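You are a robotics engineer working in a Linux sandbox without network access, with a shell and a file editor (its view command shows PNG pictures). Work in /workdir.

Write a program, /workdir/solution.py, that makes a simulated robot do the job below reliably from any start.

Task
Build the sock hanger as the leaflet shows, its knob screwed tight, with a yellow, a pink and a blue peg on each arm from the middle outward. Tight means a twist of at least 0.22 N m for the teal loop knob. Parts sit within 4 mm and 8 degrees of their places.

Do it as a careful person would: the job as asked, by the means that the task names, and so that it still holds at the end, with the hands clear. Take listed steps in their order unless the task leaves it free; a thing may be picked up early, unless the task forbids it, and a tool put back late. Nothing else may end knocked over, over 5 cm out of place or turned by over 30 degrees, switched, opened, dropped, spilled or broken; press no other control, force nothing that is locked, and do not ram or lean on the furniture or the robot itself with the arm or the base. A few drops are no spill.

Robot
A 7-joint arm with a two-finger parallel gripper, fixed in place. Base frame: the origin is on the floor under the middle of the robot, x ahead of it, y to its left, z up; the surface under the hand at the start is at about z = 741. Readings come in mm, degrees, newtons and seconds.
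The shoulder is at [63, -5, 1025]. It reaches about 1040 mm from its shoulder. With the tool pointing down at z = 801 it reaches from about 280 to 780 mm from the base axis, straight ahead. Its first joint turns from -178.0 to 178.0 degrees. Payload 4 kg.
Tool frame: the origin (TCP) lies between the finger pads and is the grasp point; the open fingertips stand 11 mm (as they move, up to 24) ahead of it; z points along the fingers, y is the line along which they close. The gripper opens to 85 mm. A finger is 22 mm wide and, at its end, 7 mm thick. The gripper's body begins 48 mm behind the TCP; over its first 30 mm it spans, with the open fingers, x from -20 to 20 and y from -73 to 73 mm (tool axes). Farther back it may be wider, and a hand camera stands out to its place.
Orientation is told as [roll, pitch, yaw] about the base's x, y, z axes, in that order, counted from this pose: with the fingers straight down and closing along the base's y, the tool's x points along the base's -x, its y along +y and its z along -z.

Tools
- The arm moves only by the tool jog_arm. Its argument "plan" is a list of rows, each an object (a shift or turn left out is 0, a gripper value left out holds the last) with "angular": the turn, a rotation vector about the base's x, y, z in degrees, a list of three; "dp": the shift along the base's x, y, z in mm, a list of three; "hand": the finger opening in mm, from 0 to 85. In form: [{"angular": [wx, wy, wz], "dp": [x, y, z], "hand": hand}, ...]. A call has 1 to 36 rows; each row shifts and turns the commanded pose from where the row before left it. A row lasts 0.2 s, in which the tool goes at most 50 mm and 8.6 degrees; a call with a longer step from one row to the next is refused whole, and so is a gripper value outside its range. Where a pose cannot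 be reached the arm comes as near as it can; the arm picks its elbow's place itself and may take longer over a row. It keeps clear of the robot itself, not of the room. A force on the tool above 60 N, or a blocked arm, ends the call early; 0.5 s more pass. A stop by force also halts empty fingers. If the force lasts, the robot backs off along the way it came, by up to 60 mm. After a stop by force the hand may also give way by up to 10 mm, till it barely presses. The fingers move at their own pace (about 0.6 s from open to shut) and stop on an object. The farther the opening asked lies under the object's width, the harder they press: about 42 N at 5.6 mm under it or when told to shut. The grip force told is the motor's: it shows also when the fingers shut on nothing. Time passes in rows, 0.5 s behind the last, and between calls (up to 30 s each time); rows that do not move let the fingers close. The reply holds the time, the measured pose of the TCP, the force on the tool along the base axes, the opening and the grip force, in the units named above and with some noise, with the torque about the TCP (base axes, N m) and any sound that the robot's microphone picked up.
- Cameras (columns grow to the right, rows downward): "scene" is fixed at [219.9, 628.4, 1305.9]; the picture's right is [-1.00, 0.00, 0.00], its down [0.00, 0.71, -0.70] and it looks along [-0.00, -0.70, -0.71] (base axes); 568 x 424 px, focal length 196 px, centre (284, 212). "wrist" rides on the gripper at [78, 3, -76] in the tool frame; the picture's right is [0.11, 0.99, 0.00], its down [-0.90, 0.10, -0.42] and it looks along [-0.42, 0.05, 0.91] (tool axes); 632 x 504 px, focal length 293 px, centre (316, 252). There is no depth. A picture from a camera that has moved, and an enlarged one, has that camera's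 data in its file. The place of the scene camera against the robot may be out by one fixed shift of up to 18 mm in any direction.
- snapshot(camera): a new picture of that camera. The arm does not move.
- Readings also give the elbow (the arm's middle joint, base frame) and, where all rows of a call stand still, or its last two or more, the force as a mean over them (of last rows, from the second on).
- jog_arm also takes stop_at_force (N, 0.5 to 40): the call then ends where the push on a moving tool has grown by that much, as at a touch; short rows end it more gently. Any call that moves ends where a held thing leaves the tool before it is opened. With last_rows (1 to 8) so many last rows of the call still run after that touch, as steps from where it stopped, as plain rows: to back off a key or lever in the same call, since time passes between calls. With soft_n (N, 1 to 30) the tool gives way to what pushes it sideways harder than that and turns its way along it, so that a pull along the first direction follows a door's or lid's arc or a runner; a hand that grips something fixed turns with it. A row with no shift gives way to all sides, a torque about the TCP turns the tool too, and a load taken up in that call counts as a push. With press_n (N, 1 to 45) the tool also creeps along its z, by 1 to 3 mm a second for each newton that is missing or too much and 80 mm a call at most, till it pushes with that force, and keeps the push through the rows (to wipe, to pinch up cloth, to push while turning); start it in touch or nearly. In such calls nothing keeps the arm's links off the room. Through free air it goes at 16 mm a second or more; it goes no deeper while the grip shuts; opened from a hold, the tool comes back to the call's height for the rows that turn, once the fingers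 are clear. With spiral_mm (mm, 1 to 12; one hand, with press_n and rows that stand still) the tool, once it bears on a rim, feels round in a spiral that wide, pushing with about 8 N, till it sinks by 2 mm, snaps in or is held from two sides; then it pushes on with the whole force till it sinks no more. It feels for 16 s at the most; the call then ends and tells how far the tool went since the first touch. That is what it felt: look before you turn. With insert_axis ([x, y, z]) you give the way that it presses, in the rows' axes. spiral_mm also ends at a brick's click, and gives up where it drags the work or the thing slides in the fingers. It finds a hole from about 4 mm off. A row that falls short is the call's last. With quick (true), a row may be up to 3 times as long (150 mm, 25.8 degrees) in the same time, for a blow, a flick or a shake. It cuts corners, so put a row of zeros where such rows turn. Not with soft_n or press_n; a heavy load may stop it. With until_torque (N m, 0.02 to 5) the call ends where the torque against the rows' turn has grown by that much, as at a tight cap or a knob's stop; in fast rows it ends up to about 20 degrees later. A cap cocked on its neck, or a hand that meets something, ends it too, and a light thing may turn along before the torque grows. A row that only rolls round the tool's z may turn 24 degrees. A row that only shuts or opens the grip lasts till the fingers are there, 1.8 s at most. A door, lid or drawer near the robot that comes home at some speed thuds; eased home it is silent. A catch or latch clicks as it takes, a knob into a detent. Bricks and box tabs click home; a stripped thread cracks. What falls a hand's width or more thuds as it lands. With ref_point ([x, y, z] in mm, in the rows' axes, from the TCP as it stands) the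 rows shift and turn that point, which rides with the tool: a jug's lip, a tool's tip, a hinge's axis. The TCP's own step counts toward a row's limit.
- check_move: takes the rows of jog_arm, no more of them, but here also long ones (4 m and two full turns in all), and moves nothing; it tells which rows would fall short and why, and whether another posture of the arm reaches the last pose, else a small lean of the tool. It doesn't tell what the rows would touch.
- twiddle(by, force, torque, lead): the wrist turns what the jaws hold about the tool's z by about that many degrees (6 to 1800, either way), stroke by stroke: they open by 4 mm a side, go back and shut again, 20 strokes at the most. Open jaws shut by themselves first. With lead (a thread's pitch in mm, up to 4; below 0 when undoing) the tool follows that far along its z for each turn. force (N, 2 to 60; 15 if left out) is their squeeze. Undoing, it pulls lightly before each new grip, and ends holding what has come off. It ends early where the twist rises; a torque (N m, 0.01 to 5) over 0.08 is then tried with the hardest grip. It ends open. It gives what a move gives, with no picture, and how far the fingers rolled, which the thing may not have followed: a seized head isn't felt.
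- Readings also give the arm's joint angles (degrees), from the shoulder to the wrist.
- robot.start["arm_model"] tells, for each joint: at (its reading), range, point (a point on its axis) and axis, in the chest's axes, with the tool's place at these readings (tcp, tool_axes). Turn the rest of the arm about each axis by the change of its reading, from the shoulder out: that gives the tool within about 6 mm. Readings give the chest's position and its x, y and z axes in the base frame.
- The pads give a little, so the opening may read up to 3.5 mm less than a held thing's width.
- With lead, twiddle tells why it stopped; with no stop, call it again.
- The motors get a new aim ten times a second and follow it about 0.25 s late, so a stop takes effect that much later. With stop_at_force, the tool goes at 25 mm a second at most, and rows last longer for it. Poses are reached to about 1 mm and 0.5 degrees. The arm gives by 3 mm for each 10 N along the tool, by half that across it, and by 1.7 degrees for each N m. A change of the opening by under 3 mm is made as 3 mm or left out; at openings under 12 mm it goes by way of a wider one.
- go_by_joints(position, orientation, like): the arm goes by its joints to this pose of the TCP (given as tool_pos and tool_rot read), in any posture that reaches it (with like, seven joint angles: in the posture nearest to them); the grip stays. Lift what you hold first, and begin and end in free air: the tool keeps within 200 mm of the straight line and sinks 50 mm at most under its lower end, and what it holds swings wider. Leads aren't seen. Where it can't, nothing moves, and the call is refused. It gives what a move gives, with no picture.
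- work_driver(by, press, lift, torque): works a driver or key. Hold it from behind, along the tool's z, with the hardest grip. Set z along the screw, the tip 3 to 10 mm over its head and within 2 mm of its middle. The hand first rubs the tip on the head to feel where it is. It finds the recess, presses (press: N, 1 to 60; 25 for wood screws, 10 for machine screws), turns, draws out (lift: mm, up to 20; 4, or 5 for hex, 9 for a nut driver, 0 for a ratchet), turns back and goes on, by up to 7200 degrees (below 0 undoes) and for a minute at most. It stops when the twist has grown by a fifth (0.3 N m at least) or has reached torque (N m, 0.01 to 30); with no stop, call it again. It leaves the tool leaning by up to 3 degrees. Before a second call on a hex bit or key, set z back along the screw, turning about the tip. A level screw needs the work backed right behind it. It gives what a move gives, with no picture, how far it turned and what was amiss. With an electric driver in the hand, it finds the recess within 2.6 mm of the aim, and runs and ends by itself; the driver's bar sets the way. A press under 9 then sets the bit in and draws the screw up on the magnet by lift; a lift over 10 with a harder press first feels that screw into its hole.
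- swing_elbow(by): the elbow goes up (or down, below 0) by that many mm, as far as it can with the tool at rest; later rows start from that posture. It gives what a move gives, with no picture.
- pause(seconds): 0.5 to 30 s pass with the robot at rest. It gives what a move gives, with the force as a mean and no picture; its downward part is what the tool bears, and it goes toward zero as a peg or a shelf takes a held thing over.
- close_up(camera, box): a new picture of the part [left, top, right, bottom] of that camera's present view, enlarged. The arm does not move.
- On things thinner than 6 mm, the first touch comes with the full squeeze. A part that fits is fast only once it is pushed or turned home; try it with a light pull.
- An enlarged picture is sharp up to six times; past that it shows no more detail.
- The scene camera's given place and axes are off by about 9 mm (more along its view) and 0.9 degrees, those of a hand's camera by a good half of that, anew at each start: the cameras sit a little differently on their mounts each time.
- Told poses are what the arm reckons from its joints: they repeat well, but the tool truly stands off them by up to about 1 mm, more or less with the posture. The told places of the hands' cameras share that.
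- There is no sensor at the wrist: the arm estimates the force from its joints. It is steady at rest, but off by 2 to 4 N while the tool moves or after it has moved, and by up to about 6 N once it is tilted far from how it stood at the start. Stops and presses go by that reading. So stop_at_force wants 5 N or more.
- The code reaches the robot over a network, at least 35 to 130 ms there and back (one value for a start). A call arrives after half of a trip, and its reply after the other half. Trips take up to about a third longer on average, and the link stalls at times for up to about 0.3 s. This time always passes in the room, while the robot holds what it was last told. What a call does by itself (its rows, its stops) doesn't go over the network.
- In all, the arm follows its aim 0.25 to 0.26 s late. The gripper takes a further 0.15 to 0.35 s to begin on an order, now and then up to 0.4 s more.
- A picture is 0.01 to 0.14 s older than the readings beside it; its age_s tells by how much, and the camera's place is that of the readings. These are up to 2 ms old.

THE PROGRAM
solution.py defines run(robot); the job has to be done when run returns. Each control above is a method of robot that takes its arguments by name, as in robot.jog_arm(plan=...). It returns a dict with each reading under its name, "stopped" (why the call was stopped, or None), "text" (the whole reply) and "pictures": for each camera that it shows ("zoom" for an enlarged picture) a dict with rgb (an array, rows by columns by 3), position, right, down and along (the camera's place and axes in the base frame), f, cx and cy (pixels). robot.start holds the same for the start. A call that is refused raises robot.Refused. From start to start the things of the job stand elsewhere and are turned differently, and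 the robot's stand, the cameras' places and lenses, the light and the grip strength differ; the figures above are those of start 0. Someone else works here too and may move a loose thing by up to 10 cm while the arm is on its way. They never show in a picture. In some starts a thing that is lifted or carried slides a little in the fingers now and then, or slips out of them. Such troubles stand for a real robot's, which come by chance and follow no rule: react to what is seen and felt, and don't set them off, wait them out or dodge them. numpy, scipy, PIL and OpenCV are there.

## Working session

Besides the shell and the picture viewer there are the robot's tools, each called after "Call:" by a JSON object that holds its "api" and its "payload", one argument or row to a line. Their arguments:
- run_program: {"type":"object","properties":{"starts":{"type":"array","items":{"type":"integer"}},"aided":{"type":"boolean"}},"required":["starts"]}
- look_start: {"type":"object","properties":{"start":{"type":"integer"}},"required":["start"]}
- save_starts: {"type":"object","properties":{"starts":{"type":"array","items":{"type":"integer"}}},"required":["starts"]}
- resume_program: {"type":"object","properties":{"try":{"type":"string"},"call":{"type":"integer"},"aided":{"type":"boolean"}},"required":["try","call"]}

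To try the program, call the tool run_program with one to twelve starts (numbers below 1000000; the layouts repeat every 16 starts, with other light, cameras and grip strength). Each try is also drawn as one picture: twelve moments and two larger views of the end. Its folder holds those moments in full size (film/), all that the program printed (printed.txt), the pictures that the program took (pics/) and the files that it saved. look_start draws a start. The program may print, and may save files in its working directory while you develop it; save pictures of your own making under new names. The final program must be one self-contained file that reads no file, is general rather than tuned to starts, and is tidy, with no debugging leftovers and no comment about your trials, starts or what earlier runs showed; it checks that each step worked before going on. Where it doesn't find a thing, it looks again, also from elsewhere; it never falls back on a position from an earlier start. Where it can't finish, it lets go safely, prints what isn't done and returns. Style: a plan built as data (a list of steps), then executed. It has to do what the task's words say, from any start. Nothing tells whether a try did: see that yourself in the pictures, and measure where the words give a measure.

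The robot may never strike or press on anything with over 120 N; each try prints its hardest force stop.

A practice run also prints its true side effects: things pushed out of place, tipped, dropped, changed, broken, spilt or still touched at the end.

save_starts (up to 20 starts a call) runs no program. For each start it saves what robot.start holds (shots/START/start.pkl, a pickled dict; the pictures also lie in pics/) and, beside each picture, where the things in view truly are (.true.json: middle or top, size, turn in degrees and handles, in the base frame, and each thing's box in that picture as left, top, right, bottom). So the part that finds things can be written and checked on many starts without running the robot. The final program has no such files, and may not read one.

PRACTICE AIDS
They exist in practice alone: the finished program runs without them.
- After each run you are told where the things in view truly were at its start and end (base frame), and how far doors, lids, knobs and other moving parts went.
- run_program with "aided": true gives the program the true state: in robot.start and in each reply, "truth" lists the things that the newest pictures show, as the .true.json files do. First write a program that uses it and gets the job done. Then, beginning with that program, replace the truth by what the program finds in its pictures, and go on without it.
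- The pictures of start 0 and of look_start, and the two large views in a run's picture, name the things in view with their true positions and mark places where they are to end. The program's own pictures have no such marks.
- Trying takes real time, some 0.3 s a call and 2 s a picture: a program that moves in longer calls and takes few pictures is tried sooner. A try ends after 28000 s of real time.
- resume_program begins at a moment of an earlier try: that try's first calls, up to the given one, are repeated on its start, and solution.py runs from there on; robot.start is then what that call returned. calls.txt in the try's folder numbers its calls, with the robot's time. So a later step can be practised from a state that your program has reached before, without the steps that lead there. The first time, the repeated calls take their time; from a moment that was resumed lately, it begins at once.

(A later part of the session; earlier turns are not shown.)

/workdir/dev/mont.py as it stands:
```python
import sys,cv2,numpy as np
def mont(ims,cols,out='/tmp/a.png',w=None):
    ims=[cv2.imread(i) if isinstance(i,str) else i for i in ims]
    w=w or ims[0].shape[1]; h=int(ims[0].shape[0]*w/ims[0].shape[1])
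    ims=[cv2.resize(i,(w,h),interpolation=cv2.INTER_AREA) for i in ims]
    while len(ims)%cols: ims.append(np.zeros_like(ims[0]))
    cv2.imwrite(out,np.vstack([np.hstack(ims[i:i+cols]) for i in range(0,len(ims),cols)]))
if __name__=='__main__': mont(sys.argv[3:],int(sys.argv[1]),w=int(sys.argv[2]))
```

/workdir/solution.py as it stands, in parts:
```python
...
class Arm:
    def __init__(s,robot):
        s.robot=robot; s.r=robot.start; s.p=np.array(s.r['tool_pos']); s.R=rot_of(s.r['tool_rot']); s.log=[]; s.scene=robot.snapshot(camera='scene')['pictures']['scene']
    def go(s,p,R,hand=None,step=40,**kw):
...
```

Call:
{"api": "run_program", "payload": {
  "starts": [0],
  "aided": true
}}

```text
start 0: the program ran to its end; ended at 320 s after 218 calls; force stops 0; side effects: none; picture: runs/007_start0/film.png
truly, at the start (base frame, mm): sock hanger stand middle [478.0, 185.0, 838.0], turned -121.0 degrees; teal hanger arm middle [538.0, 578.0, 772.0], turned 1.0 degrees; teal hanger arm middle [517.0, 518.0, 772.0], turned -13.0 degrees; teal hanger arm middle [515.0, 463.0, 772.0], turned 0.0 degrees; teal hanger arm middle [493.0, 413.0, 772.0], turned -13.0 degrees; white hub cover middle [664.0, 506.0, 763.0], turned 47.0 degrees; teal loop knob middle [637.0, 412.0, 773.0], turned 55.0 degrees; yellow hanging peg middle [563.0, -141.0, 790.0], turned 71.0 degrees; yellow hanging peg middle [392.0, -140.0, 790.0], turned -116.0 degrees; yellow hanging peg middle [499.0, -71.0, 790.0], turned 73.0 degrees; yellow hanging peg middle [591.0, -49.0, 790.0], turned 73.0 degrees; pink hanging peg middle [420.0, -47.0, 790.0], turned -103.0 degrees; pink hanging peg middle [549.0, -187.0, 790.0], turned 73.0 degrees; pink hanging peg middle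 [406.0, -94.0, 790.0], turned 66.0 degrees; pink hanging peg middle [513.0, -25.0, 790.0], turned 73.0 degrees; blue hanging peg middle [470.0, -163.0, 790.0], turned 74.0 degrees
truly, at the end (base frame, mm): sock hanger stand middle [478.0, 185.0, 838.0], turned -121.0 degrees; teal hanger arm middle [538.0, 576.0, 772.0], turned 0.0 degrees; teal hanger arm middle [516.0, 517.0, 772.0], turned -14.0 degrees; teal hanger arm middle [514.0, 463.0, 772.0], turned -2.0 degrees; teal hanger arm middle [488.0, 410.0, 772.0], turned -14.0 degrees; white hub cover middle [707.0, 494.0, 752.0], turned 50.0 degrees; teal loop knob middle [619.0, 455.0, 773.0], turned 47.0 degrees; yellow hanging peg middle [563.0, -141.0, 790.0], turned 71.0 degrees; yellow hanging peg middle [392.0, -140.0, 790.0], turned -116.0 degrees; yellow hanging peg middle [499.0, -71.0, 790.0], turned 73.0 degrees; yellow hanging peg middle [591.0, -49.0, 790.0], turned 73.0 degrees; pink hanging peg middle [420.0, -47.0, 790.0], turned -103.0 degrees; pink hanging peg middle [549.0, -187.0, 790.0], turned 73.0 degrees; pink hanging peg middle [406.0, -94.0, 790.0], turned 66.0 degrees; pink hanging peg middle [513.0, -25.0, 790.0], turned 73.0 degrees; blue hanging peg middle [470.0, -163.0, 790.0], turned 74.0 degrees
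4  5.6] None [1.9, -1.1, 1.8] 75.5 []
go [ 462.   179.8 1012.3] err [-1.   4.5  5.7] None [0.7, 1.8, 2.3] 75.5 []
go [ 447.9  199.6 1061.8] err [-1.9  4.7  6.6] None [2.5, -1.9, -0.3] 75.5 []
go [ 487.2  176.7 1089.8] err [-1.3  4.5  5.9] None [-1.7, 3.5, 1.4] 75.5 []
go [ 516.5  200.8 1062. ] err [-1.2  4.4  6. ] None [0.3, -1.0, 3.4] 75.5 []
go [ 493.1  177.1 1020.8] err [-2.3  4.6  5.7] None [1.0, 0.4, 3.1] 75.5 []
go [ 495.7  188.  1034.8] err [-2.   4.9  5.7] None [0.2, -0.2, 2.1] 75.5 []
```

```bash
cd /workdir; d=$(ls -d runs/* | tail -1); grep -v 'None.*\[\]$' $d/printed.txt | cut -c1-250; python3 -c "
import pickle,sys
sys.path.insert(0,'dev')
from mont import *
L=pickle.load(open('$d/log.pkl','rb'))
g=lambda t:[list(r['pictures'].values())[0]['rgb'][:,:,::-1] for tag,r,_ in L if tag==t]
mont(g('z')+g('s')+g('armz')[:1],4,w=480)
print([rr['opening'] for t,r,rr in L if t=='held'])
E=np.load('$d/settle.npy'); np.set_printoptions(linewidth=200,suppress=True)
print(np.sqrt((E**2).mean(0)).T.round(2))
print(E[:5,:,0].round(1)); print(E[:5,:,1].round(1))
"
```

```text
go [458.9 420.9 800. ] err [-0.4 -1.2  5.1] stopped in row 5: the force on the tool changed by as much as was asked; the commanded pose now lies on the row's line, as far along as the tool got [0.7, 0.3, 3.2] 24.8 []
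go [631.8 408.4 777.6] err [-2.2 -1.7  7.5] stopped in row 2: the force on the tool changed by as much as was asked; the commanded pose now lies on the row's line, as far along as the tool got [0.0, -0.3, 2.3] 55.1 []
go [631.8 408.4 778.6] err [31.2 -5.2 -2. ] stopped in row 5: the force on the tool changed by as much as was asked; the commanded pose now lies on the row's line, as far along as the tool got [0.6, -0.5, 3.6] 0.0 []
go [658.8 502.4 777.6] err [35.8 -6.2  8.3] stopped in row 5: the force on the tool changed by as much as was asked; the commanded pose now lies on the row's line, as far along as the tool got [2.9, 1.3, 1.5] 55.5 []
                                                                                                                                                                                                                                                          
[24.8, 0.0, 55.5]
[[1.53 1.47 1.47 1.46 1.45 1.45 1.46 1.3  1.42 1.39 1.29 1.19]
 [4.7  4.67 4.66 4.66 4.65 4.66 4.65 4.66 4.68 4.67 4.73 4.65]
 [5.91 5.91 5.93 5.92 5.93 5.92 5.92 5.87 5.85 6.03 6.09 5.78]]
[[-1.5 -1.5 -1.5 -1.5 -1.5 -1.5 -1.5 -1.2 -1.3 -1.2 -1.2 -1.2]
 [-1.2 -1.2 -1.2 -1.2 -1.2 -1.2 -1.2 -1.  -1.2 -1.2 -1.4 -1. ]
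 [-1.3 -1.6 -1.6 -1.6 -1.6 -1.6 -1.6 -1.6 -1.7 -1.4 -1.5 -1. ]
 [-0.8 -1.2 -1.1 -1.1 -1.1 -1.1 -1.1 -0.7 -1.6 -2.  -1.6 -1.2]
 [-1.4 -1.  -1.  -1.  -1.  -1.  -1.  -0.9 -1.1 -1.4 -1.1 -1.1]]
[[5.5 5.5 5.5 5.5 5.5 5.5 5.5 5.3 5.5 5.5 5.4 5.4]
 [5.1 5.1 5.1 5.1 5.1 5.1 5.1 5.2 5.5 5.2 5.5 5.4]
 [5.2 5.2 5.2 5.2 5.1 5.2 5.1 5.3 5.2 5.3 5.2 5. ]
 [4.4 4.4 4.4 4.4 4.4 4.4 4.4 4.4 4.4 4.4 4.4 4.3]
 [4.  4.3 4.3 4.3 4.3 4.3 4.3 4.4 4.3 4.4 4.4 4.4]]
```

View /tmp/a.png

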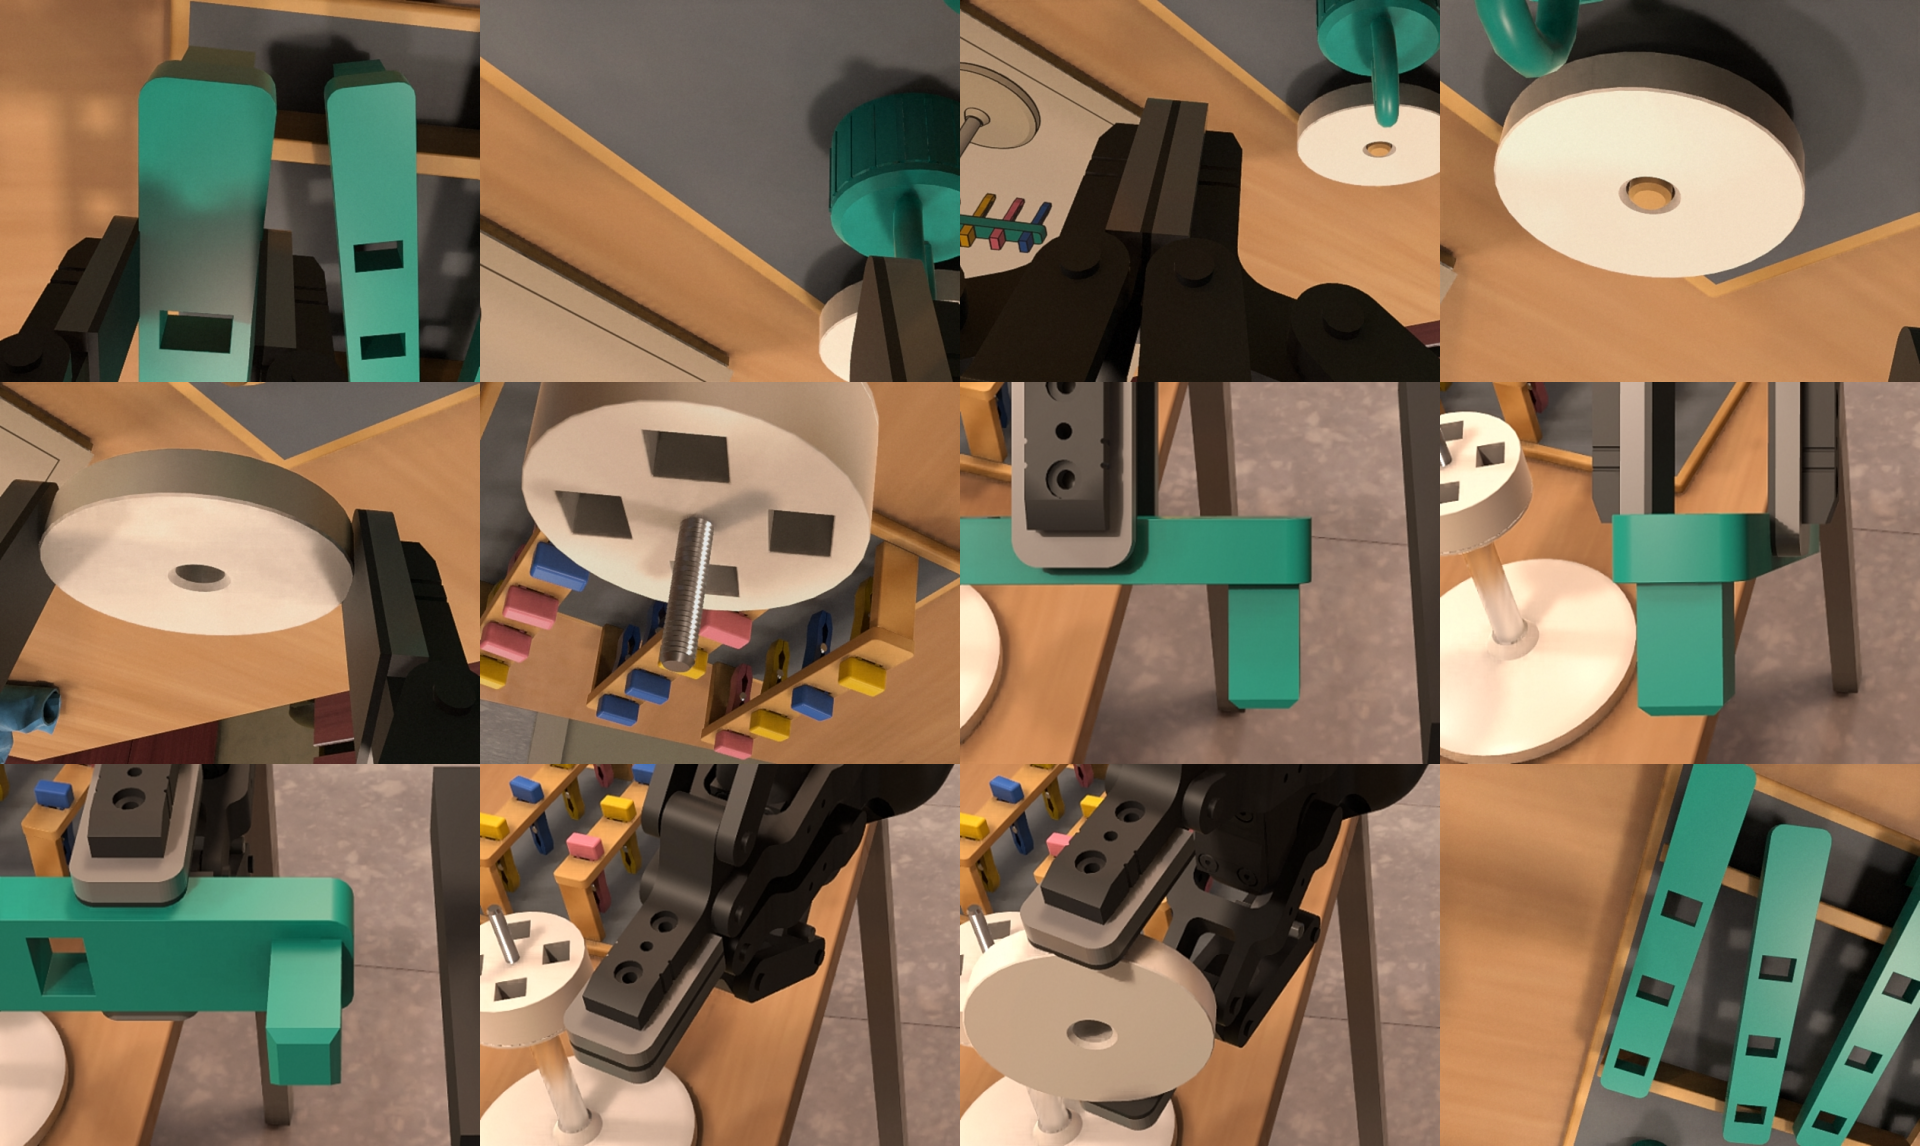

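```bash
cd /workdir && mkdir -p src && cat > src/00_head.py <<'E'
"""Builds the standing sock hanger: four arms, the cover, the knob, then twelve pegs.

Every thing is a union of convex solids. Its pose comes from fitting that model's edges to
pictures of the wrist camera, which is first calibrated on the hub. The same models serve to
choose grips that are in reach and clear of the surroundings. Lengths are mm, angles degrees.
"""
import itertools
from dataclasses import dataclass, field

import cv2
import numpy as np
from scipy.optimize import least_squares
from scipy.spatial import ConvexHull
from scipy.spatial.transform import Rotation

UP = np.array([0.0, 0.0, 1.0])


class Trouble(Exception):
    """A step did not work out."""


# ---------------------------------------------------------------- poses

def pose(rotation=np.eye(3), place=(0, 0, 0)):
    frame = np.eye(4)
    frame[:3, :3] = rotation
    frame[:3, 3] = place
    return frame


def shift(x=0.0, y=0.0, z=0.0):
    return pose(place=(x, y, z))


def turn(x=0.0, y=0.0, z=0.0):
    return pose(cv2.Rodrigues(np.radians([x, y, z], dtype=float))[0])


def inverse(frame):
    return pose(frame[:3, :3].T, -frame[:3, :3].T @ frame[:3, 3])


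def carry(frame, points):
    return np.asarray(points, float) @ frame[:3, :3].T + frame[:3, 3]


def unit(vectors):
    return vectors / (np.linalg.norm(vectors, axis=-1, keepdims=True) + 1e-12)


def turn_between(start, end):
    """The rotation vector, in base axes, that takes one frame's axes to the other's."""
    return Rotation.from_matrix(end[:3, :3] @ start[:3, :3].T).as_rotvec(degrees=True)


def gap(start, end):
    """Distance and angle between two frames."""
    return np.linalg.norm(end[:3, 3] - start[:3, 3]), np.linalg.norm(turn_between(start, end))


def angle(a, b):
    return np.degrees(np.arccos(np.clip(unit(a) @ unit(b), -1, 1)))


def swing(a, b):
    """The shortest rotation that takes direction a to direction b."""
    return turn(*(unit(np.cross(a, b)) * angle(a, b)))


def bearing(vector):
    return np.degrees(np.arctan2(vector[1], vector[0]))


def wrap(degrees):
    return (degrees + 180) % 360 - 180
E
cat > src/10_shapes.py <<'E'
# ---------------------------------------------------------------- shapes

class Solid:
    """The convex hull of some points."""

    def __init__(self, points):
        hull = ConvexHull(points)
        self.points = hull.points[hull.vertices]
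        self.planes = hull.equations[np.unique(hull.equations.round(3), axis=0, return_index=True)[1]]
        self.middle = (self.points.min(0) + self.points.max(0)) / 2
        self.radius = np.linalg.norm(self.points - self.middle, axis=1).max()

    def distance(self, points):
        """A lower bound of each point's distance; negative inside."""
        return (points @ self.planes[:, :3].T + self.planes[:, 3]).max(1)

    def crossed(self, eye, points, margin, beyond=1.0):
        """Which sight lines from the eye to the points pass through the solid grown by margin."""
        rays = points - eye
        aside = np.linalg.norm(np.cross(unit(rays), self.middle - eye), axis=1)
        near = aside < self.radius + 2 * abs(margin)
        if near.any():
            room = margin - self.planes[:, :3] @ eye - self.planes[:, 3]
            speed = rays[near] @ self.planes[:, :3].T + 1e-12
            enter = np.where(speed < 0, room / speed, 0).max(1)
            leave = np.where(speed > 0, room / speed, beyond).min(1)
            near[near] = np.maximum(enter, 0) < np.minimum(leave, beyond)
        return near


@dataclass
class Rim:
    """A sharp border, given anticlockwise about z, of a face that looks along +z or -z."""
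    corners: np.ndarray
    facing: int = 1
    hole: bool = True


@dataclass
class Shape:
    """Solids whose outline is fitted, rims of its faces, and solids that only take up room."""
    colour: str
    solids: list
    rims: list = field(default_factory=list)
    extras: list = field(default_factory=list)

    @property
    def bulk(self):
        return self.solids + self.extras

    @property
    def points(self):
        return np.vstack([solid.points for solid in self.solids])

    @property
    def middle(self):
        return (self.points.min(0) + self.points.max(0)) / 2


def circle(radius, z, count=32):
    around = np.linspace(0, 2 * np.pi, count, endpoint=False)
    return np.c_[radius * np.cos(around), radius * np.sin(around), np.full(count, z)]


def rectangle(length, width, z, x=0.0, rounding=0.0):
    corners = []
    for quarter, (sx, sy) in enumerate(((1, 1), (-1, 1), (-1, -1), (1, -1))):
        for a in np.radians(90 * quarter + np.linspace(0, 90, 4 if rounding else 1)):
            corners.append((x + sx * (length / 2 - rounding) + rounding * np.cos(a),
                            sy * (width / 2 - rounding) + rounding * np.sin(a), z))
    return np.array(corners)


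def box(xs, ys, zs):
    return Solid(np.array(list(itertools.product(xs, ys, zs)), float))


HUB_RADIUS, HUB_DEPTH, HUB_HEIGHT = 36.5, 28.0, 159.6
FOOT_RADIUS, FOOT_HEIGHT = 72.0, 10.0
STUD_RADIUS, STUD_HEIGHT = 3.0, 35.0
SOCKET_OFFSET, SOCKET_LENGTH, SOCKET_WIDTH = 23.1, 14.37, 16.31
BAR_START, BAR_END, BAR_WIDTH, BAR_HEIGHT, BAR_ROUNDING = -9.0, 145.0, 25.0, 12.0, 4.5
TENON_LENGTH, TENON_WIDTH, TENON_DEPTH, TENON_CHAMFER = 13.0, 15.0, 23.0, 1.5
SLOT_FIRST, SLOT_PITCH, SLOT_LENGTH, SLOT_WIDTH = 52.0, 38.5, 10.0, 15.0
COVER_RADIUS, COVER_HEIGHT, COVER_HOLE = 27.5, 8.7, 4.5
KNOB_RADIUS, KNOB_HEIGHT, KNOB_CHAMFER = 16.4, 21.0, 2.0
LOOP_RADIUS, LOOP_WIRE, LOOP_HEIGHT = 10.6, 2.9, 31.5
HEAD_THICKNESS, HEAD_WIDTH, HEAD_HEIGHT, HEAD_ROUNDING = 11.5, 24.0, 13.5, 1.5
SHANK_THICKNESS, SHANK_WIDTH, SHANK_LENGTH = 9.0, 14.0, 50.0
WAIST_WIDTH, WAIST_DEPTH, JAW_WIDTH, JAW_DEPTH, TIP_WIDTH = 11.0, 29.0, 11.5, 44.0, 6.0


def hull_of(scale, *rings):
    return Solid(scale * np.vstack(rings))


def stand_shape(scale):
    socket = scale * rectangle(SOCKET_LENGTH, SOCKET_WIDTH, 0, SOCKET_OFFSET)
    return Shape(
        "white",
        [hull_of(scale, circle(HUB_RADIUS, 0, 48), circle(HUB_RADIUS, -HUB_DEPTH, 48))],
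        [Rim(carry(turn(z=90 * side), socket)) for side in range(4)],
        [hull_of(scale, circle(STUD_RADIUS + 1, 0.5, 8), circle(STUD_RADIUS + 1, STUD_HEIGHT, 8)),
         hull_of(scale, circle(13, -HUB_DEPTH - 1, 8), circle(13, -HUB_HEIGHT, 8)),
         hull_of(scale, circle(FOOT_RADIUS, FOOT_HEIGHT - HUB_HEIGHT), circle(FOOT_RADIUS, -HUB_HEIGHT))])


def arm_shape(scale):
    length, middle = BAR_END - BAR_START, (BAR_END + BAR_START) / 2
    bar = [rectangle(length, BAR_WIDTH, z, middle, BAR_ROUNDING) for z in (0, BAR_HEIGHT)]
    tenon = [rectangle(TENON_LENGTH - 2 * cut, TENON_WIDTH - 2 * cut, z)
             for cut, z in ((0, 1), (0, TENON_CHAMFER - TENON_DEPTH), (TENON_CHAMFER, -TENON_DEPTH))]
    slots = [Rim(scale * rectangle(SLOT_LENGTH, SLOT_WIDTH, z, SLOT_FIRST + SLOT_PITCH * slot), facing)
             for slot in range(3) for z, facing in ((BAR_HEIGHT, 1), (0, -1))]
    return Shape("teal", [hull_of(scale, *bar), hull_of(scale, *tenon)],
                 slots + [Rim(scale * bar[1], hole=False)])


def cover_shape(scale):
    disc = [circle(COVER_RADIUS, z, 48) for z in (0, COVER_HEIGHT)]
    return Shape("white", [hull_of(scale, *disc)],
                 [Rim(scale * circle(COVER_HOLE, COVER_HEIGHT, 16)), Rim(scale * disc[1], hole=False)])


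def knob_shape(scale):
    body = hull_of(scale, circle(KNOB_RADIUS, 0), circle(KNOB_RADIUS, KNOB_HEIGHT - KNOB_CHAMFER),
                   circle(KNOB_RADIUS - KNOB_CHAMFER, KNOB_HEIGHT))
    wire = circle(LOOP_WIRE, 0, 10) + (LOOP_RADIUS, 0, 0)
    cuts = [carry(shift(z=LOOP_HEIGHT) @ turn(y=a), wire) for a in range(0, 361, 20)]
    return Shape("teal", [body] + [hull_of(scale, *pair) for pair in zip(cuts, cuts[1:])])


def peg_shape(scale, colour):
    head = []
    for a in np.radians((0, 30, 60, 85)):
        inset, rise = HEAD_ROUNDING * (1 - np.cos(a)), HEAD_ROUNDING * (1 - np.sin(a))
        head += [rectangle(HEAD_THICKNESS - 2 * inset, HEAD_WIDTH - 2 * inset, z, 0, HEAD_ROUNDING - inset)
                 for z in (rise, HEAD_HEIGHT - rise)]
    neck, waist, jaw, tip = (rectangle(SHANK_THICKNESS, width, -depth) for width, depth in (
        (SHANK_WIDTH, -1), (WAIST_WIDTH, WAIST_DEPTH), (JAW_WIDTH, JAW_DEPTH), (TIP_WIDTH, SHANK_LENGTH)))
    return Shape(colour, [hull_of(scale, *head), hull_of(scale, neck, waist - UP / 2),
                          hull_of(scale, waist + UP / 2, jaw, tip)])


@dataclass(eq=False)
class Thing:
    """A shape at a pose in the base frame."""
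    kind: str
    shape: Shape
    frame: np.ndarray
    quality: float = 1.0

    @property
    def middle(self):
        return carry(self.frame, self.shape.middle)

    @property
    def points(self):
        return carry(self.frame, self.shape.points)

    def at(self, frame, quality=1.0):
        return Thing(self.kind, self.shape, frame, quality)

    def distance(self, points):
        local = carry(inverse(self.frame), points)
        return np.min([solid.distance(local) for solid in self.shape.bulk], axis=0)

    def hides(self, eye, points, margin):
        back = inverse(self.frame)
        eye, points = carry(back, eye), carry(back, points)
        return np.any([solid.crossed(eye, points, margin) for solid in self.shape.bulk], axis=0)


def fingertip(opening):
    """How far the fingertips stand ahead of the TCP; they swing on a parallel linkage."""
    return np.sqrt(57.2 ** 2 - (min(opening, 85) / 2 - 5.5) ** 2) - 33.2


def hand_shape(opening):
    half, tip = opening / 2, fingertip(opening)
    solids = [box((-20, 20), (-45, 45), (-80, -48)), hull_of(1, circle(46, -75, 12), circle(48, -330, 12)),
              box((-62, -30), (-18, 18), (-115, -70)), box((62, 104), (-20, 20), (-112, -66)),
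              box((40, 82), (-48, 48), (-170, -125))]
    for side in (-1, 1):
        link = [(x, side * y, z) for x in (-19, 19)
                for y, z in ((half + 6, tip - 48), (half + 28, tip - 46), (half / 4 + 64, -72), (10, -70))]
        solids += [box((-11, 11), (side * half, side * (half + 7)), (tip - 38, tip)),
                   box((-8, 8), (side * (half + 6), side * (half + 14)), (tip - 50, tip - 7)),
                   Solid(np.array(link))]
    return Shape("black", solids)
E
cat > src/20_vision.py <<'E'
# ---------------------------------------------------------------- pictures and model fitting

# Hue in degrees, its tolerance, and the saturations between which a colour starts to count.
COLOURS = {"teal": (170, 24, 0.15, 0.40), "blue": (219, 20, 0.12, 0.40),
           "pink": (348, 20, 0.15, 0.32), "yellow": (45, 14, 0.55, 0.78)}


def likeness(rgb, colour):
    """How well each pixel of an image agrees with a part's colour, from 0 to 1."""
    hue, saturation, value = cv2.split(cv2.cvtColor(np.asarray(rgb, np.float32), cv2.COLOR_RGB2HSV))
    if colour == "white":
        return np.clip((0.36 - saturation) / 0.16, 0, 1) * np.clip((value - 70) / 70, 0, 1)
    centre, width, dull, vivid = COLOURS[colour]
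    return (np.clip(2.5 - 2 * np.abs(wrap(hue - centre)) / width, 0, 1)
            * np.clip((saturation - dull) / (vivid - dull), 0, 1) * np.clip((value - 10) / 15, 0, 1))


class View:
    """A picture with its pinhole camera; fix corrects the camera's told pose."""

    def __init__(self, picture, fix=np.eye(4), balance=(1, 1, 1)):
        left, _, right = np.linalg.svd(np.stack([picture[key] for key in ("right", "down", "along")], 1))
        self.told = pose(left @ right, picture["position"])
        self.frame = self.told @ fix
        self.rgb = np.asarray(picture["rgb"], np.float32) * np.float32(balance)
        self.size = np.array(self.rgb.shape[1::-1])
        self.focus = picture["f"]
        self.centre = np.array([picture["cx"], picture["cy"]]) - 0.5
        self.blockers = []
        self.blurs = {}

    @property
    def eye(self):
        return self.frame[:3, 3]

    def project(self, points, frame=None):
        local = carry(inverse(self.frame if frame is None else frame), points)
        return self.focus * local[..., :2] / np.maximum(local[..., 2:], 1) + self.centre

    def inside(self, pixels, border=3):
        return np.all((pixels > border) & (pixels < self.size - 1 - border), axis=-1)

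    def rays(self, pixels):
        flat = (np.asarray(pixels, float) - self.centre) / self.focus
        return np.concatenate([flat, np.ones_like(flat[..., :1])], -1) @ self.frame[:3, :3].T

    def on_level(self, pixels, z):
        rays = self.rays(pixels)
        return self.eye + rays * (z - self.eye[2]) / np.minimum(rays[..., 2:], -1e-3)

    def sample(self, pixels, blur=1):
        if blur not in self.blurs:
            self.blurs[blur] = cv2.GaussianBlur(self.rgb, (0, 0), blur)
        return cv2.remap(self.blurs[blur], np.asarray(pixels, np.float32), None, cv2.INTER_LINEAR,
                         borderMode=cv2.BORDER_REPLICATE)

    def shows(self, points, others=(), margin=1.0):
        """Which points lie in the picture with nothing known in front of them."""
        seen = self.inside(self.project(points))
        for thing in itertools.chain(self.blockers, others):
            seen &= ~thing.hides(self.eye, points, margin)
        return seen


def along_loop(corners, spacing):
    """Evenly spaced points of a closed polygon, and its direction at each."""
    sides = np.roll(corners, -1, 0) - corners
    lengths = np.linalg.norm(sides, axis=1) + 1e-9
    ends = np.cumsum(lengths)
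    count = max(8, int(ends[-1] / spacing))
    walked = (np.arange(count) + 0.5) * ends[-1] / count
    side = np.searchsorted(ends, walked)
    return corners[side] + sides[side] * (1 - (ends[side] - walked) / lengths[side])[:, None], unit(sides[side])


def contour(shape, eye, spacing):
    """The shape's edges as seen from an eye in its own frame.

    Gives points, for each the direction across its sight line that leads off the coloured
    face, and whether it belongs to the outline.
    """
    ahead = swing(UP, shape.middle - eye + 1e-6)[:3, :3]
    points, tangents, owners = [], [], []
    for number, solid in enumerate(shape.solids):
        local = (solid.points - eye) @ ahead
        order = cv2.convexHull(np.float32(1000 * local[:, :2] / np.maximum(local[:, 2:], 1)), returnPoints=False)
        loop, direction = along_loop(solid.points[order[:, 0]], spacing)
        points.append(loop)
        tangents.append(direction)
        owners.append(np.full(len(loop), number))
    for rim in shape.rims:
        if unit(eye - rim.corners.mean(0))[2] * rim.facing > 0.15:
            loop, direction = along_loop(rim.corners, spacing * (0.6 if rim.hole else 1))
            keep = rim.hole | (np.sum(np.cross(direction, UP) * unit(eye - loop), 1) > 0.15)
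            points.append(loop[keep])
            tangents.append(direction[keep] * rim.facing * (1 if rim.hole else -1))
            owners.append(np.full(keep.sum(), -1))
    points, tangents, owners = np.vstack(points), np.vstack(tangents), np.concatenate(owners)
    outline, keep = owners >= 0, np.ones(len(points), bool)
    for number, solid in enumerate(shape.solids):
        foreign = outline & (owners != number)
        keep[foreign] &= ~solid.crossed(eye, points[foreign], 0.05, beyond=9)
        keep[~outline] &= ~solid.crossed(eye, points[~outline], -0.1)
    for solid in shape.extras:
        keep &= ~solid.crossed(eye, points, 0)
    return points[keep], unit(np.cross(tangents, points - eye))[keep], outline[keep]


@dataclass
class Edges:
    """Model points, and for each the plane through the eye in which the picture shows it."""
    points: np.ndarray
    planes: np.ndarray
    weights: np.ndarray

    def misses(self, in_camera):
        return np.sum(carry(in_camera, self.points) * self.planes, 1)


def find_edges(thing, view, reach, others=()):
    """Searches the picture, up to reach mm across the thing's contour, for its edges."""
    eye = carry(inverse(thing.frame), view.eye)
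    per_mm = view.focus / np.linalg.norm(eye - thing.shape.middle)
    points, across, outline = contour(thing.shape, eye, max(0.7, 4 / per_mm, reach / 3))
    keep = view.shows(carry(thing.frame, points), others)
    if keep.sum() < 8:
        return Edges(np.zeros((0, 3)), np.zeros((0, 3)), np.zeros(0))
    points, across, outline = points[keep], across[keep], outline[keep]
    pixels = view.project(carry(thing.frame, points))
    planes = across @ thing.frame[:3, :3].T @ view.frame[:3, :3]
    normals = unit(planes[:, :2])
    tangents = normals[:, ::-1] * (-1, 1)

    span = max(2.5, reach * per_mm)
    step = max(0.75, span / 24)
    offsets = step * np.arange(-int(span / step) - 4, int(span / step) + 5)
    line = pixels[:, None] + offsets[:, None] * normals[:, None]
    profile = np.mean([view.sample(line + side * 1.5 * tangents[:, None], 0.8 if step < 1.6 else 1.6)
                       for side in (-1, 0, 1)], axis=0)
    like = likeness(profile, thing.shape.colour)
    slope = np.linalg.norm(profile[:, 2:] - profile[:, :-2], axis=2)[:, 2:-2]
    within, without = like[:, :-8], like[:, 8:]
    if thing.shape.colour == "white":
        light = profile.mean(2)
        darker = np.clip((light[:, :-8] - light[:, 8:]) / 10, 0.1, 1)
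        within = np.maximum(within, 0.4) * np.where(outline[:, None], 1, darker)
    contrast = slope[:, 1:-1] / (slope[:, 1:-1] + 3 + 0.06 * profile[:, 4:-4].max(2))
    peak = (slope[:, 1:-1] >= slope[:, :-2]) & (slope[:, 1:-1] > slope[:, 2:])
    strength = peak * contrast * (0.1 + 0.9 * within) * np.where(outline[:, None], 1 - 0.6 * without, 1)
    best = np.argmax(strength * np.exp(-0.5 * (offsets[4:-4] / span) ** 2), 1)
    each = np.arange(len(points))
    before, top, after = (slope[each, best + k] for k in range(3))
    found = offsets[4:-4][best] + step * np.clip((before - after) / (2 * (before - 2 * top + after) - 1e-6), -1, 1)

    flat = (pixels + found[:, None] * normals - view.centre) / view.focus
    planes = unit(np.c_[normals, -np.sum(normals * flat, 1)])
    return Edges(points, planes, np.clip((strength[each, best] - 0.08) / 0.17, 0, 1))


def nudge(motion):
    return shift(*motion[:3]) @ turn(*motion[3:6])


def fit(guess, views, slack=(8, 8, 8, 10, 10, 10), reach=5.0, others=()):
    """Refines a thing's pose on one or more views.

    Slack is the expected error of the guess along and about the base axes. The result's
    quality is the share of its visible contour that lies on edges of the pictures.
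    """
    pivot = shift(*guess.middle)
    start = inverse(pivot) @ guess.frame
    stiffness = 1 / np.r_[slack, np.full(3 * len(views) - 3, 0.3)] ** 2
    state = np.zeros(len(stiffness))
    pixel = max(np.linalg.norm(view.eye - guess.middle) / view.focus for view in views)
    finest = max(0.5, 2.5 * pixel)

    def frame_in(number):
        sway = state[3 + 3 * number:6 + 3 * number] if number else np.zeros(3)
        return shift(*sway) @ pivot @ nudge(state) @ start

    for span in np.r_[reach, np.geomspace(max(reach, finest), finest, 5)]:
        edges = [find_edges(guess.at(frame_in(k)), view, span, others) for k, view in enumerate(views)]
        for tolerance in span * np.array([0.6, 0.4, 0.25, 0.18]):
            normal, pull = np.diag(stiffness), stiffness * state
            for k, (view, seen) in enumerate(zip(views, edges)):
                frame = frame_in(k)
                misses = seen.misses(inverse(view.frame) @ frame)
                planes = seen.planes @ view.frame[:3, :3].T
                slopes = np.zeros((len(misses), len(state)))
                slopes[:, :3] = planes
                slopes[:, 3:6] = np.radians(np.cross(carry(frame, seen.points) - pivot[:3, 3] - state[:3], planes))
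                if k:
                    slopes[:, 3 + 3 * k:6 + 3 * k] = planes
                weights = seen.weights / (1 + (misses / tolerance) ** 2) ** 2 / (2 * tolerance) ** 2
                normal += slopes.T @ (slopes * weights[:, None])
                pull += slopes.T @ (misses * weights)
            state -= np.linalg.solve(normal, pull)
    hits = np.concatenate([seen.weights * (np.abs(seen.misses(inverse(view.frame) @ frame_in(k))) < 0.5 * finest)
                           for k, (view, seen) in enumerate(zip(views, edges))])
    return guess.at(frame_in(0), hits.sum() / max(len(hits), 30))
E
cat > dev/build.py <<'E'
import glob,sys
src='\n\n'.join(open(f).read() for f in sorted(glob.glob('/workdir/src/*.py')))
open('/workdir/dev/sol.py','w').write(src)
if len(sys.argv)>1:
    extra='' if sys.argv[1]=='final' else '\n\n'+open('/workdir/dev/rec.py').read()+''.join('\n\n'+open(f).read() for f in sys.argv[2:])+'\nrun=recorded(run)\n'
    open('/workdir/solution.py','w').write(src+extra)
E
cat > dev/dv.py <<'E'
import sys,pickle,glob,json,os
sys.path.insert(0,'/workdir/dev')
os.system('python3 /workdir/dev/build.py')
import sol
from sol import *
from mont import mont
np.set_printoptions(linewidth=200,suppress=True,precision=2)
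def draw(view,things,others=(),col=(0,0,255)):
    im=np.clip(view.rgb[:,:,::-1],0,255).astype(np.uint8).copy()
    for t in things:
        eye=carry(inverse(t.frame),view.eye); per=view.focus/np.linalg.norm(eye-t.shape.middle)
        p,a,o=contour(t.shape,eye,max(.5,5/per)); P=carry(t.frame,p); k=view.shows(P,others)
        for u,kk in zip(view.project(P),k):
            if abs(u).max()<3000: cv2.circle(im,(int(u[0]*16),int(u[1]*16)),14,col if kk else (255,128,0),-1,cv2.LINE_AA,4)
        u=view.project(t.middle)
        if abs(u).max()<3000: cv2.putText(im,'%.2f'%t.quality,(int(u[0]),int(u[1])),0,.5,(255,255,255),1)
    return im
def desc(T): return np.r_[T[:3,3],Rotation.from_matrix(T[:3,:3]).as_euler('xyz',degrees=True)].round(2)
def toolof(r): return pose(Rotation.from_euler('xyz',r['tool_rot'],degrees=True).as_matrix()@np.diag([-1.,1,-1]),r['tool_pos'])
E
cat > dev/t1.py <<'E'
from dv import *
import time
fix=nudge([6.18,3.99,-0.18,0.306,0.068,0.079])
L=pickle.load(open('runs/007_start0/log.pkl','rb')); L6=pickle.load(open('runs/006_start0/log.pkl','rb'))
def V(L,tag,fix=fix):
    out=[]
    for t,r,rr in L:
        if t==tag:
            v=View(list(r['pictures'].values())[0],fix,(.88,1,1.15)); v.tool=toolof(rr); v.blockers=[Thing('hand',hand_shape(rr['opening']),v.tool)]; out.append(v)
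    return out
ims=[]
vs=V(L,'armz'); t0=time.time()
a=fit(Thing('arm',arm_shape(1),shift(493,413,777)@turn(z=-13)@shift(-68)),vs); print(desc(a.frame),a.quality,time.time()-t0)
ims+=[draw(v,[a]) for v in vs[1:]]
vs=V(L6,'hubz'); h=fit(Thing('stand',stand_shape(1),shift(478,186,900)@turn(z=-76)),vs[4:5]); print(desc(h.frame),h.quality); ims.append(draw(vs[4],[h]))
v=V(L6,'z')[1]; p=fit(Thing('peg',peg_shape(1,'yellow'),v.tool@shift(z=24)@turn(x=180)@turn(z=90)),[v]); print(desc(inverse(v.tool)@p.frame),p.quality); ims.append(draw(v,[p]+v.blockers))
z=V(L,'z')
c=fit(Thing('cover',cover_shape(1),shift(664,506,758)),[z[3]]); print(desc(c.frame),c.quality); ims.append(draw(z[3],[c]))
L5=pickle.load(open('runs/005_start6/log.pkl','rb')); vs=V(L5,'knobz',nudge([-1.032,2.805,-3.608,-0.107,1.018,-1.53]))
k=max((fit(Thing('knob',knob_shape(.985),shift(501,465,756)@turn(z=a)@turn(y=90)@shift(z=-22)),vs) for a in range(60,140,20)),key=lambda t:t.quality); print(desc(k.frame),k.middle,k.quality); ims.append(draw(vs[0],[k]))
mont(ims,3)
E
python3 dev/t1.py
```

```text
[426.74 428.3  777.     0.     0.   -13.  ] 0.0 0.04051327705383301
[478. 186. 900.   0.   0. -76.] 0.0
[   0.    0.   24. -180.    0.  -90.] 0.0
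[664. 506. 758.   0.   0.   0.] 0.0
[490.   445.95 756.   -60.    90.     0.  ] [501.03 465.05 756.  ] 0.0<sys>:0: UserWarning: Gimbal lock detected. Setting third angle to zero since it is not possible to uniquely determine all angles.
```

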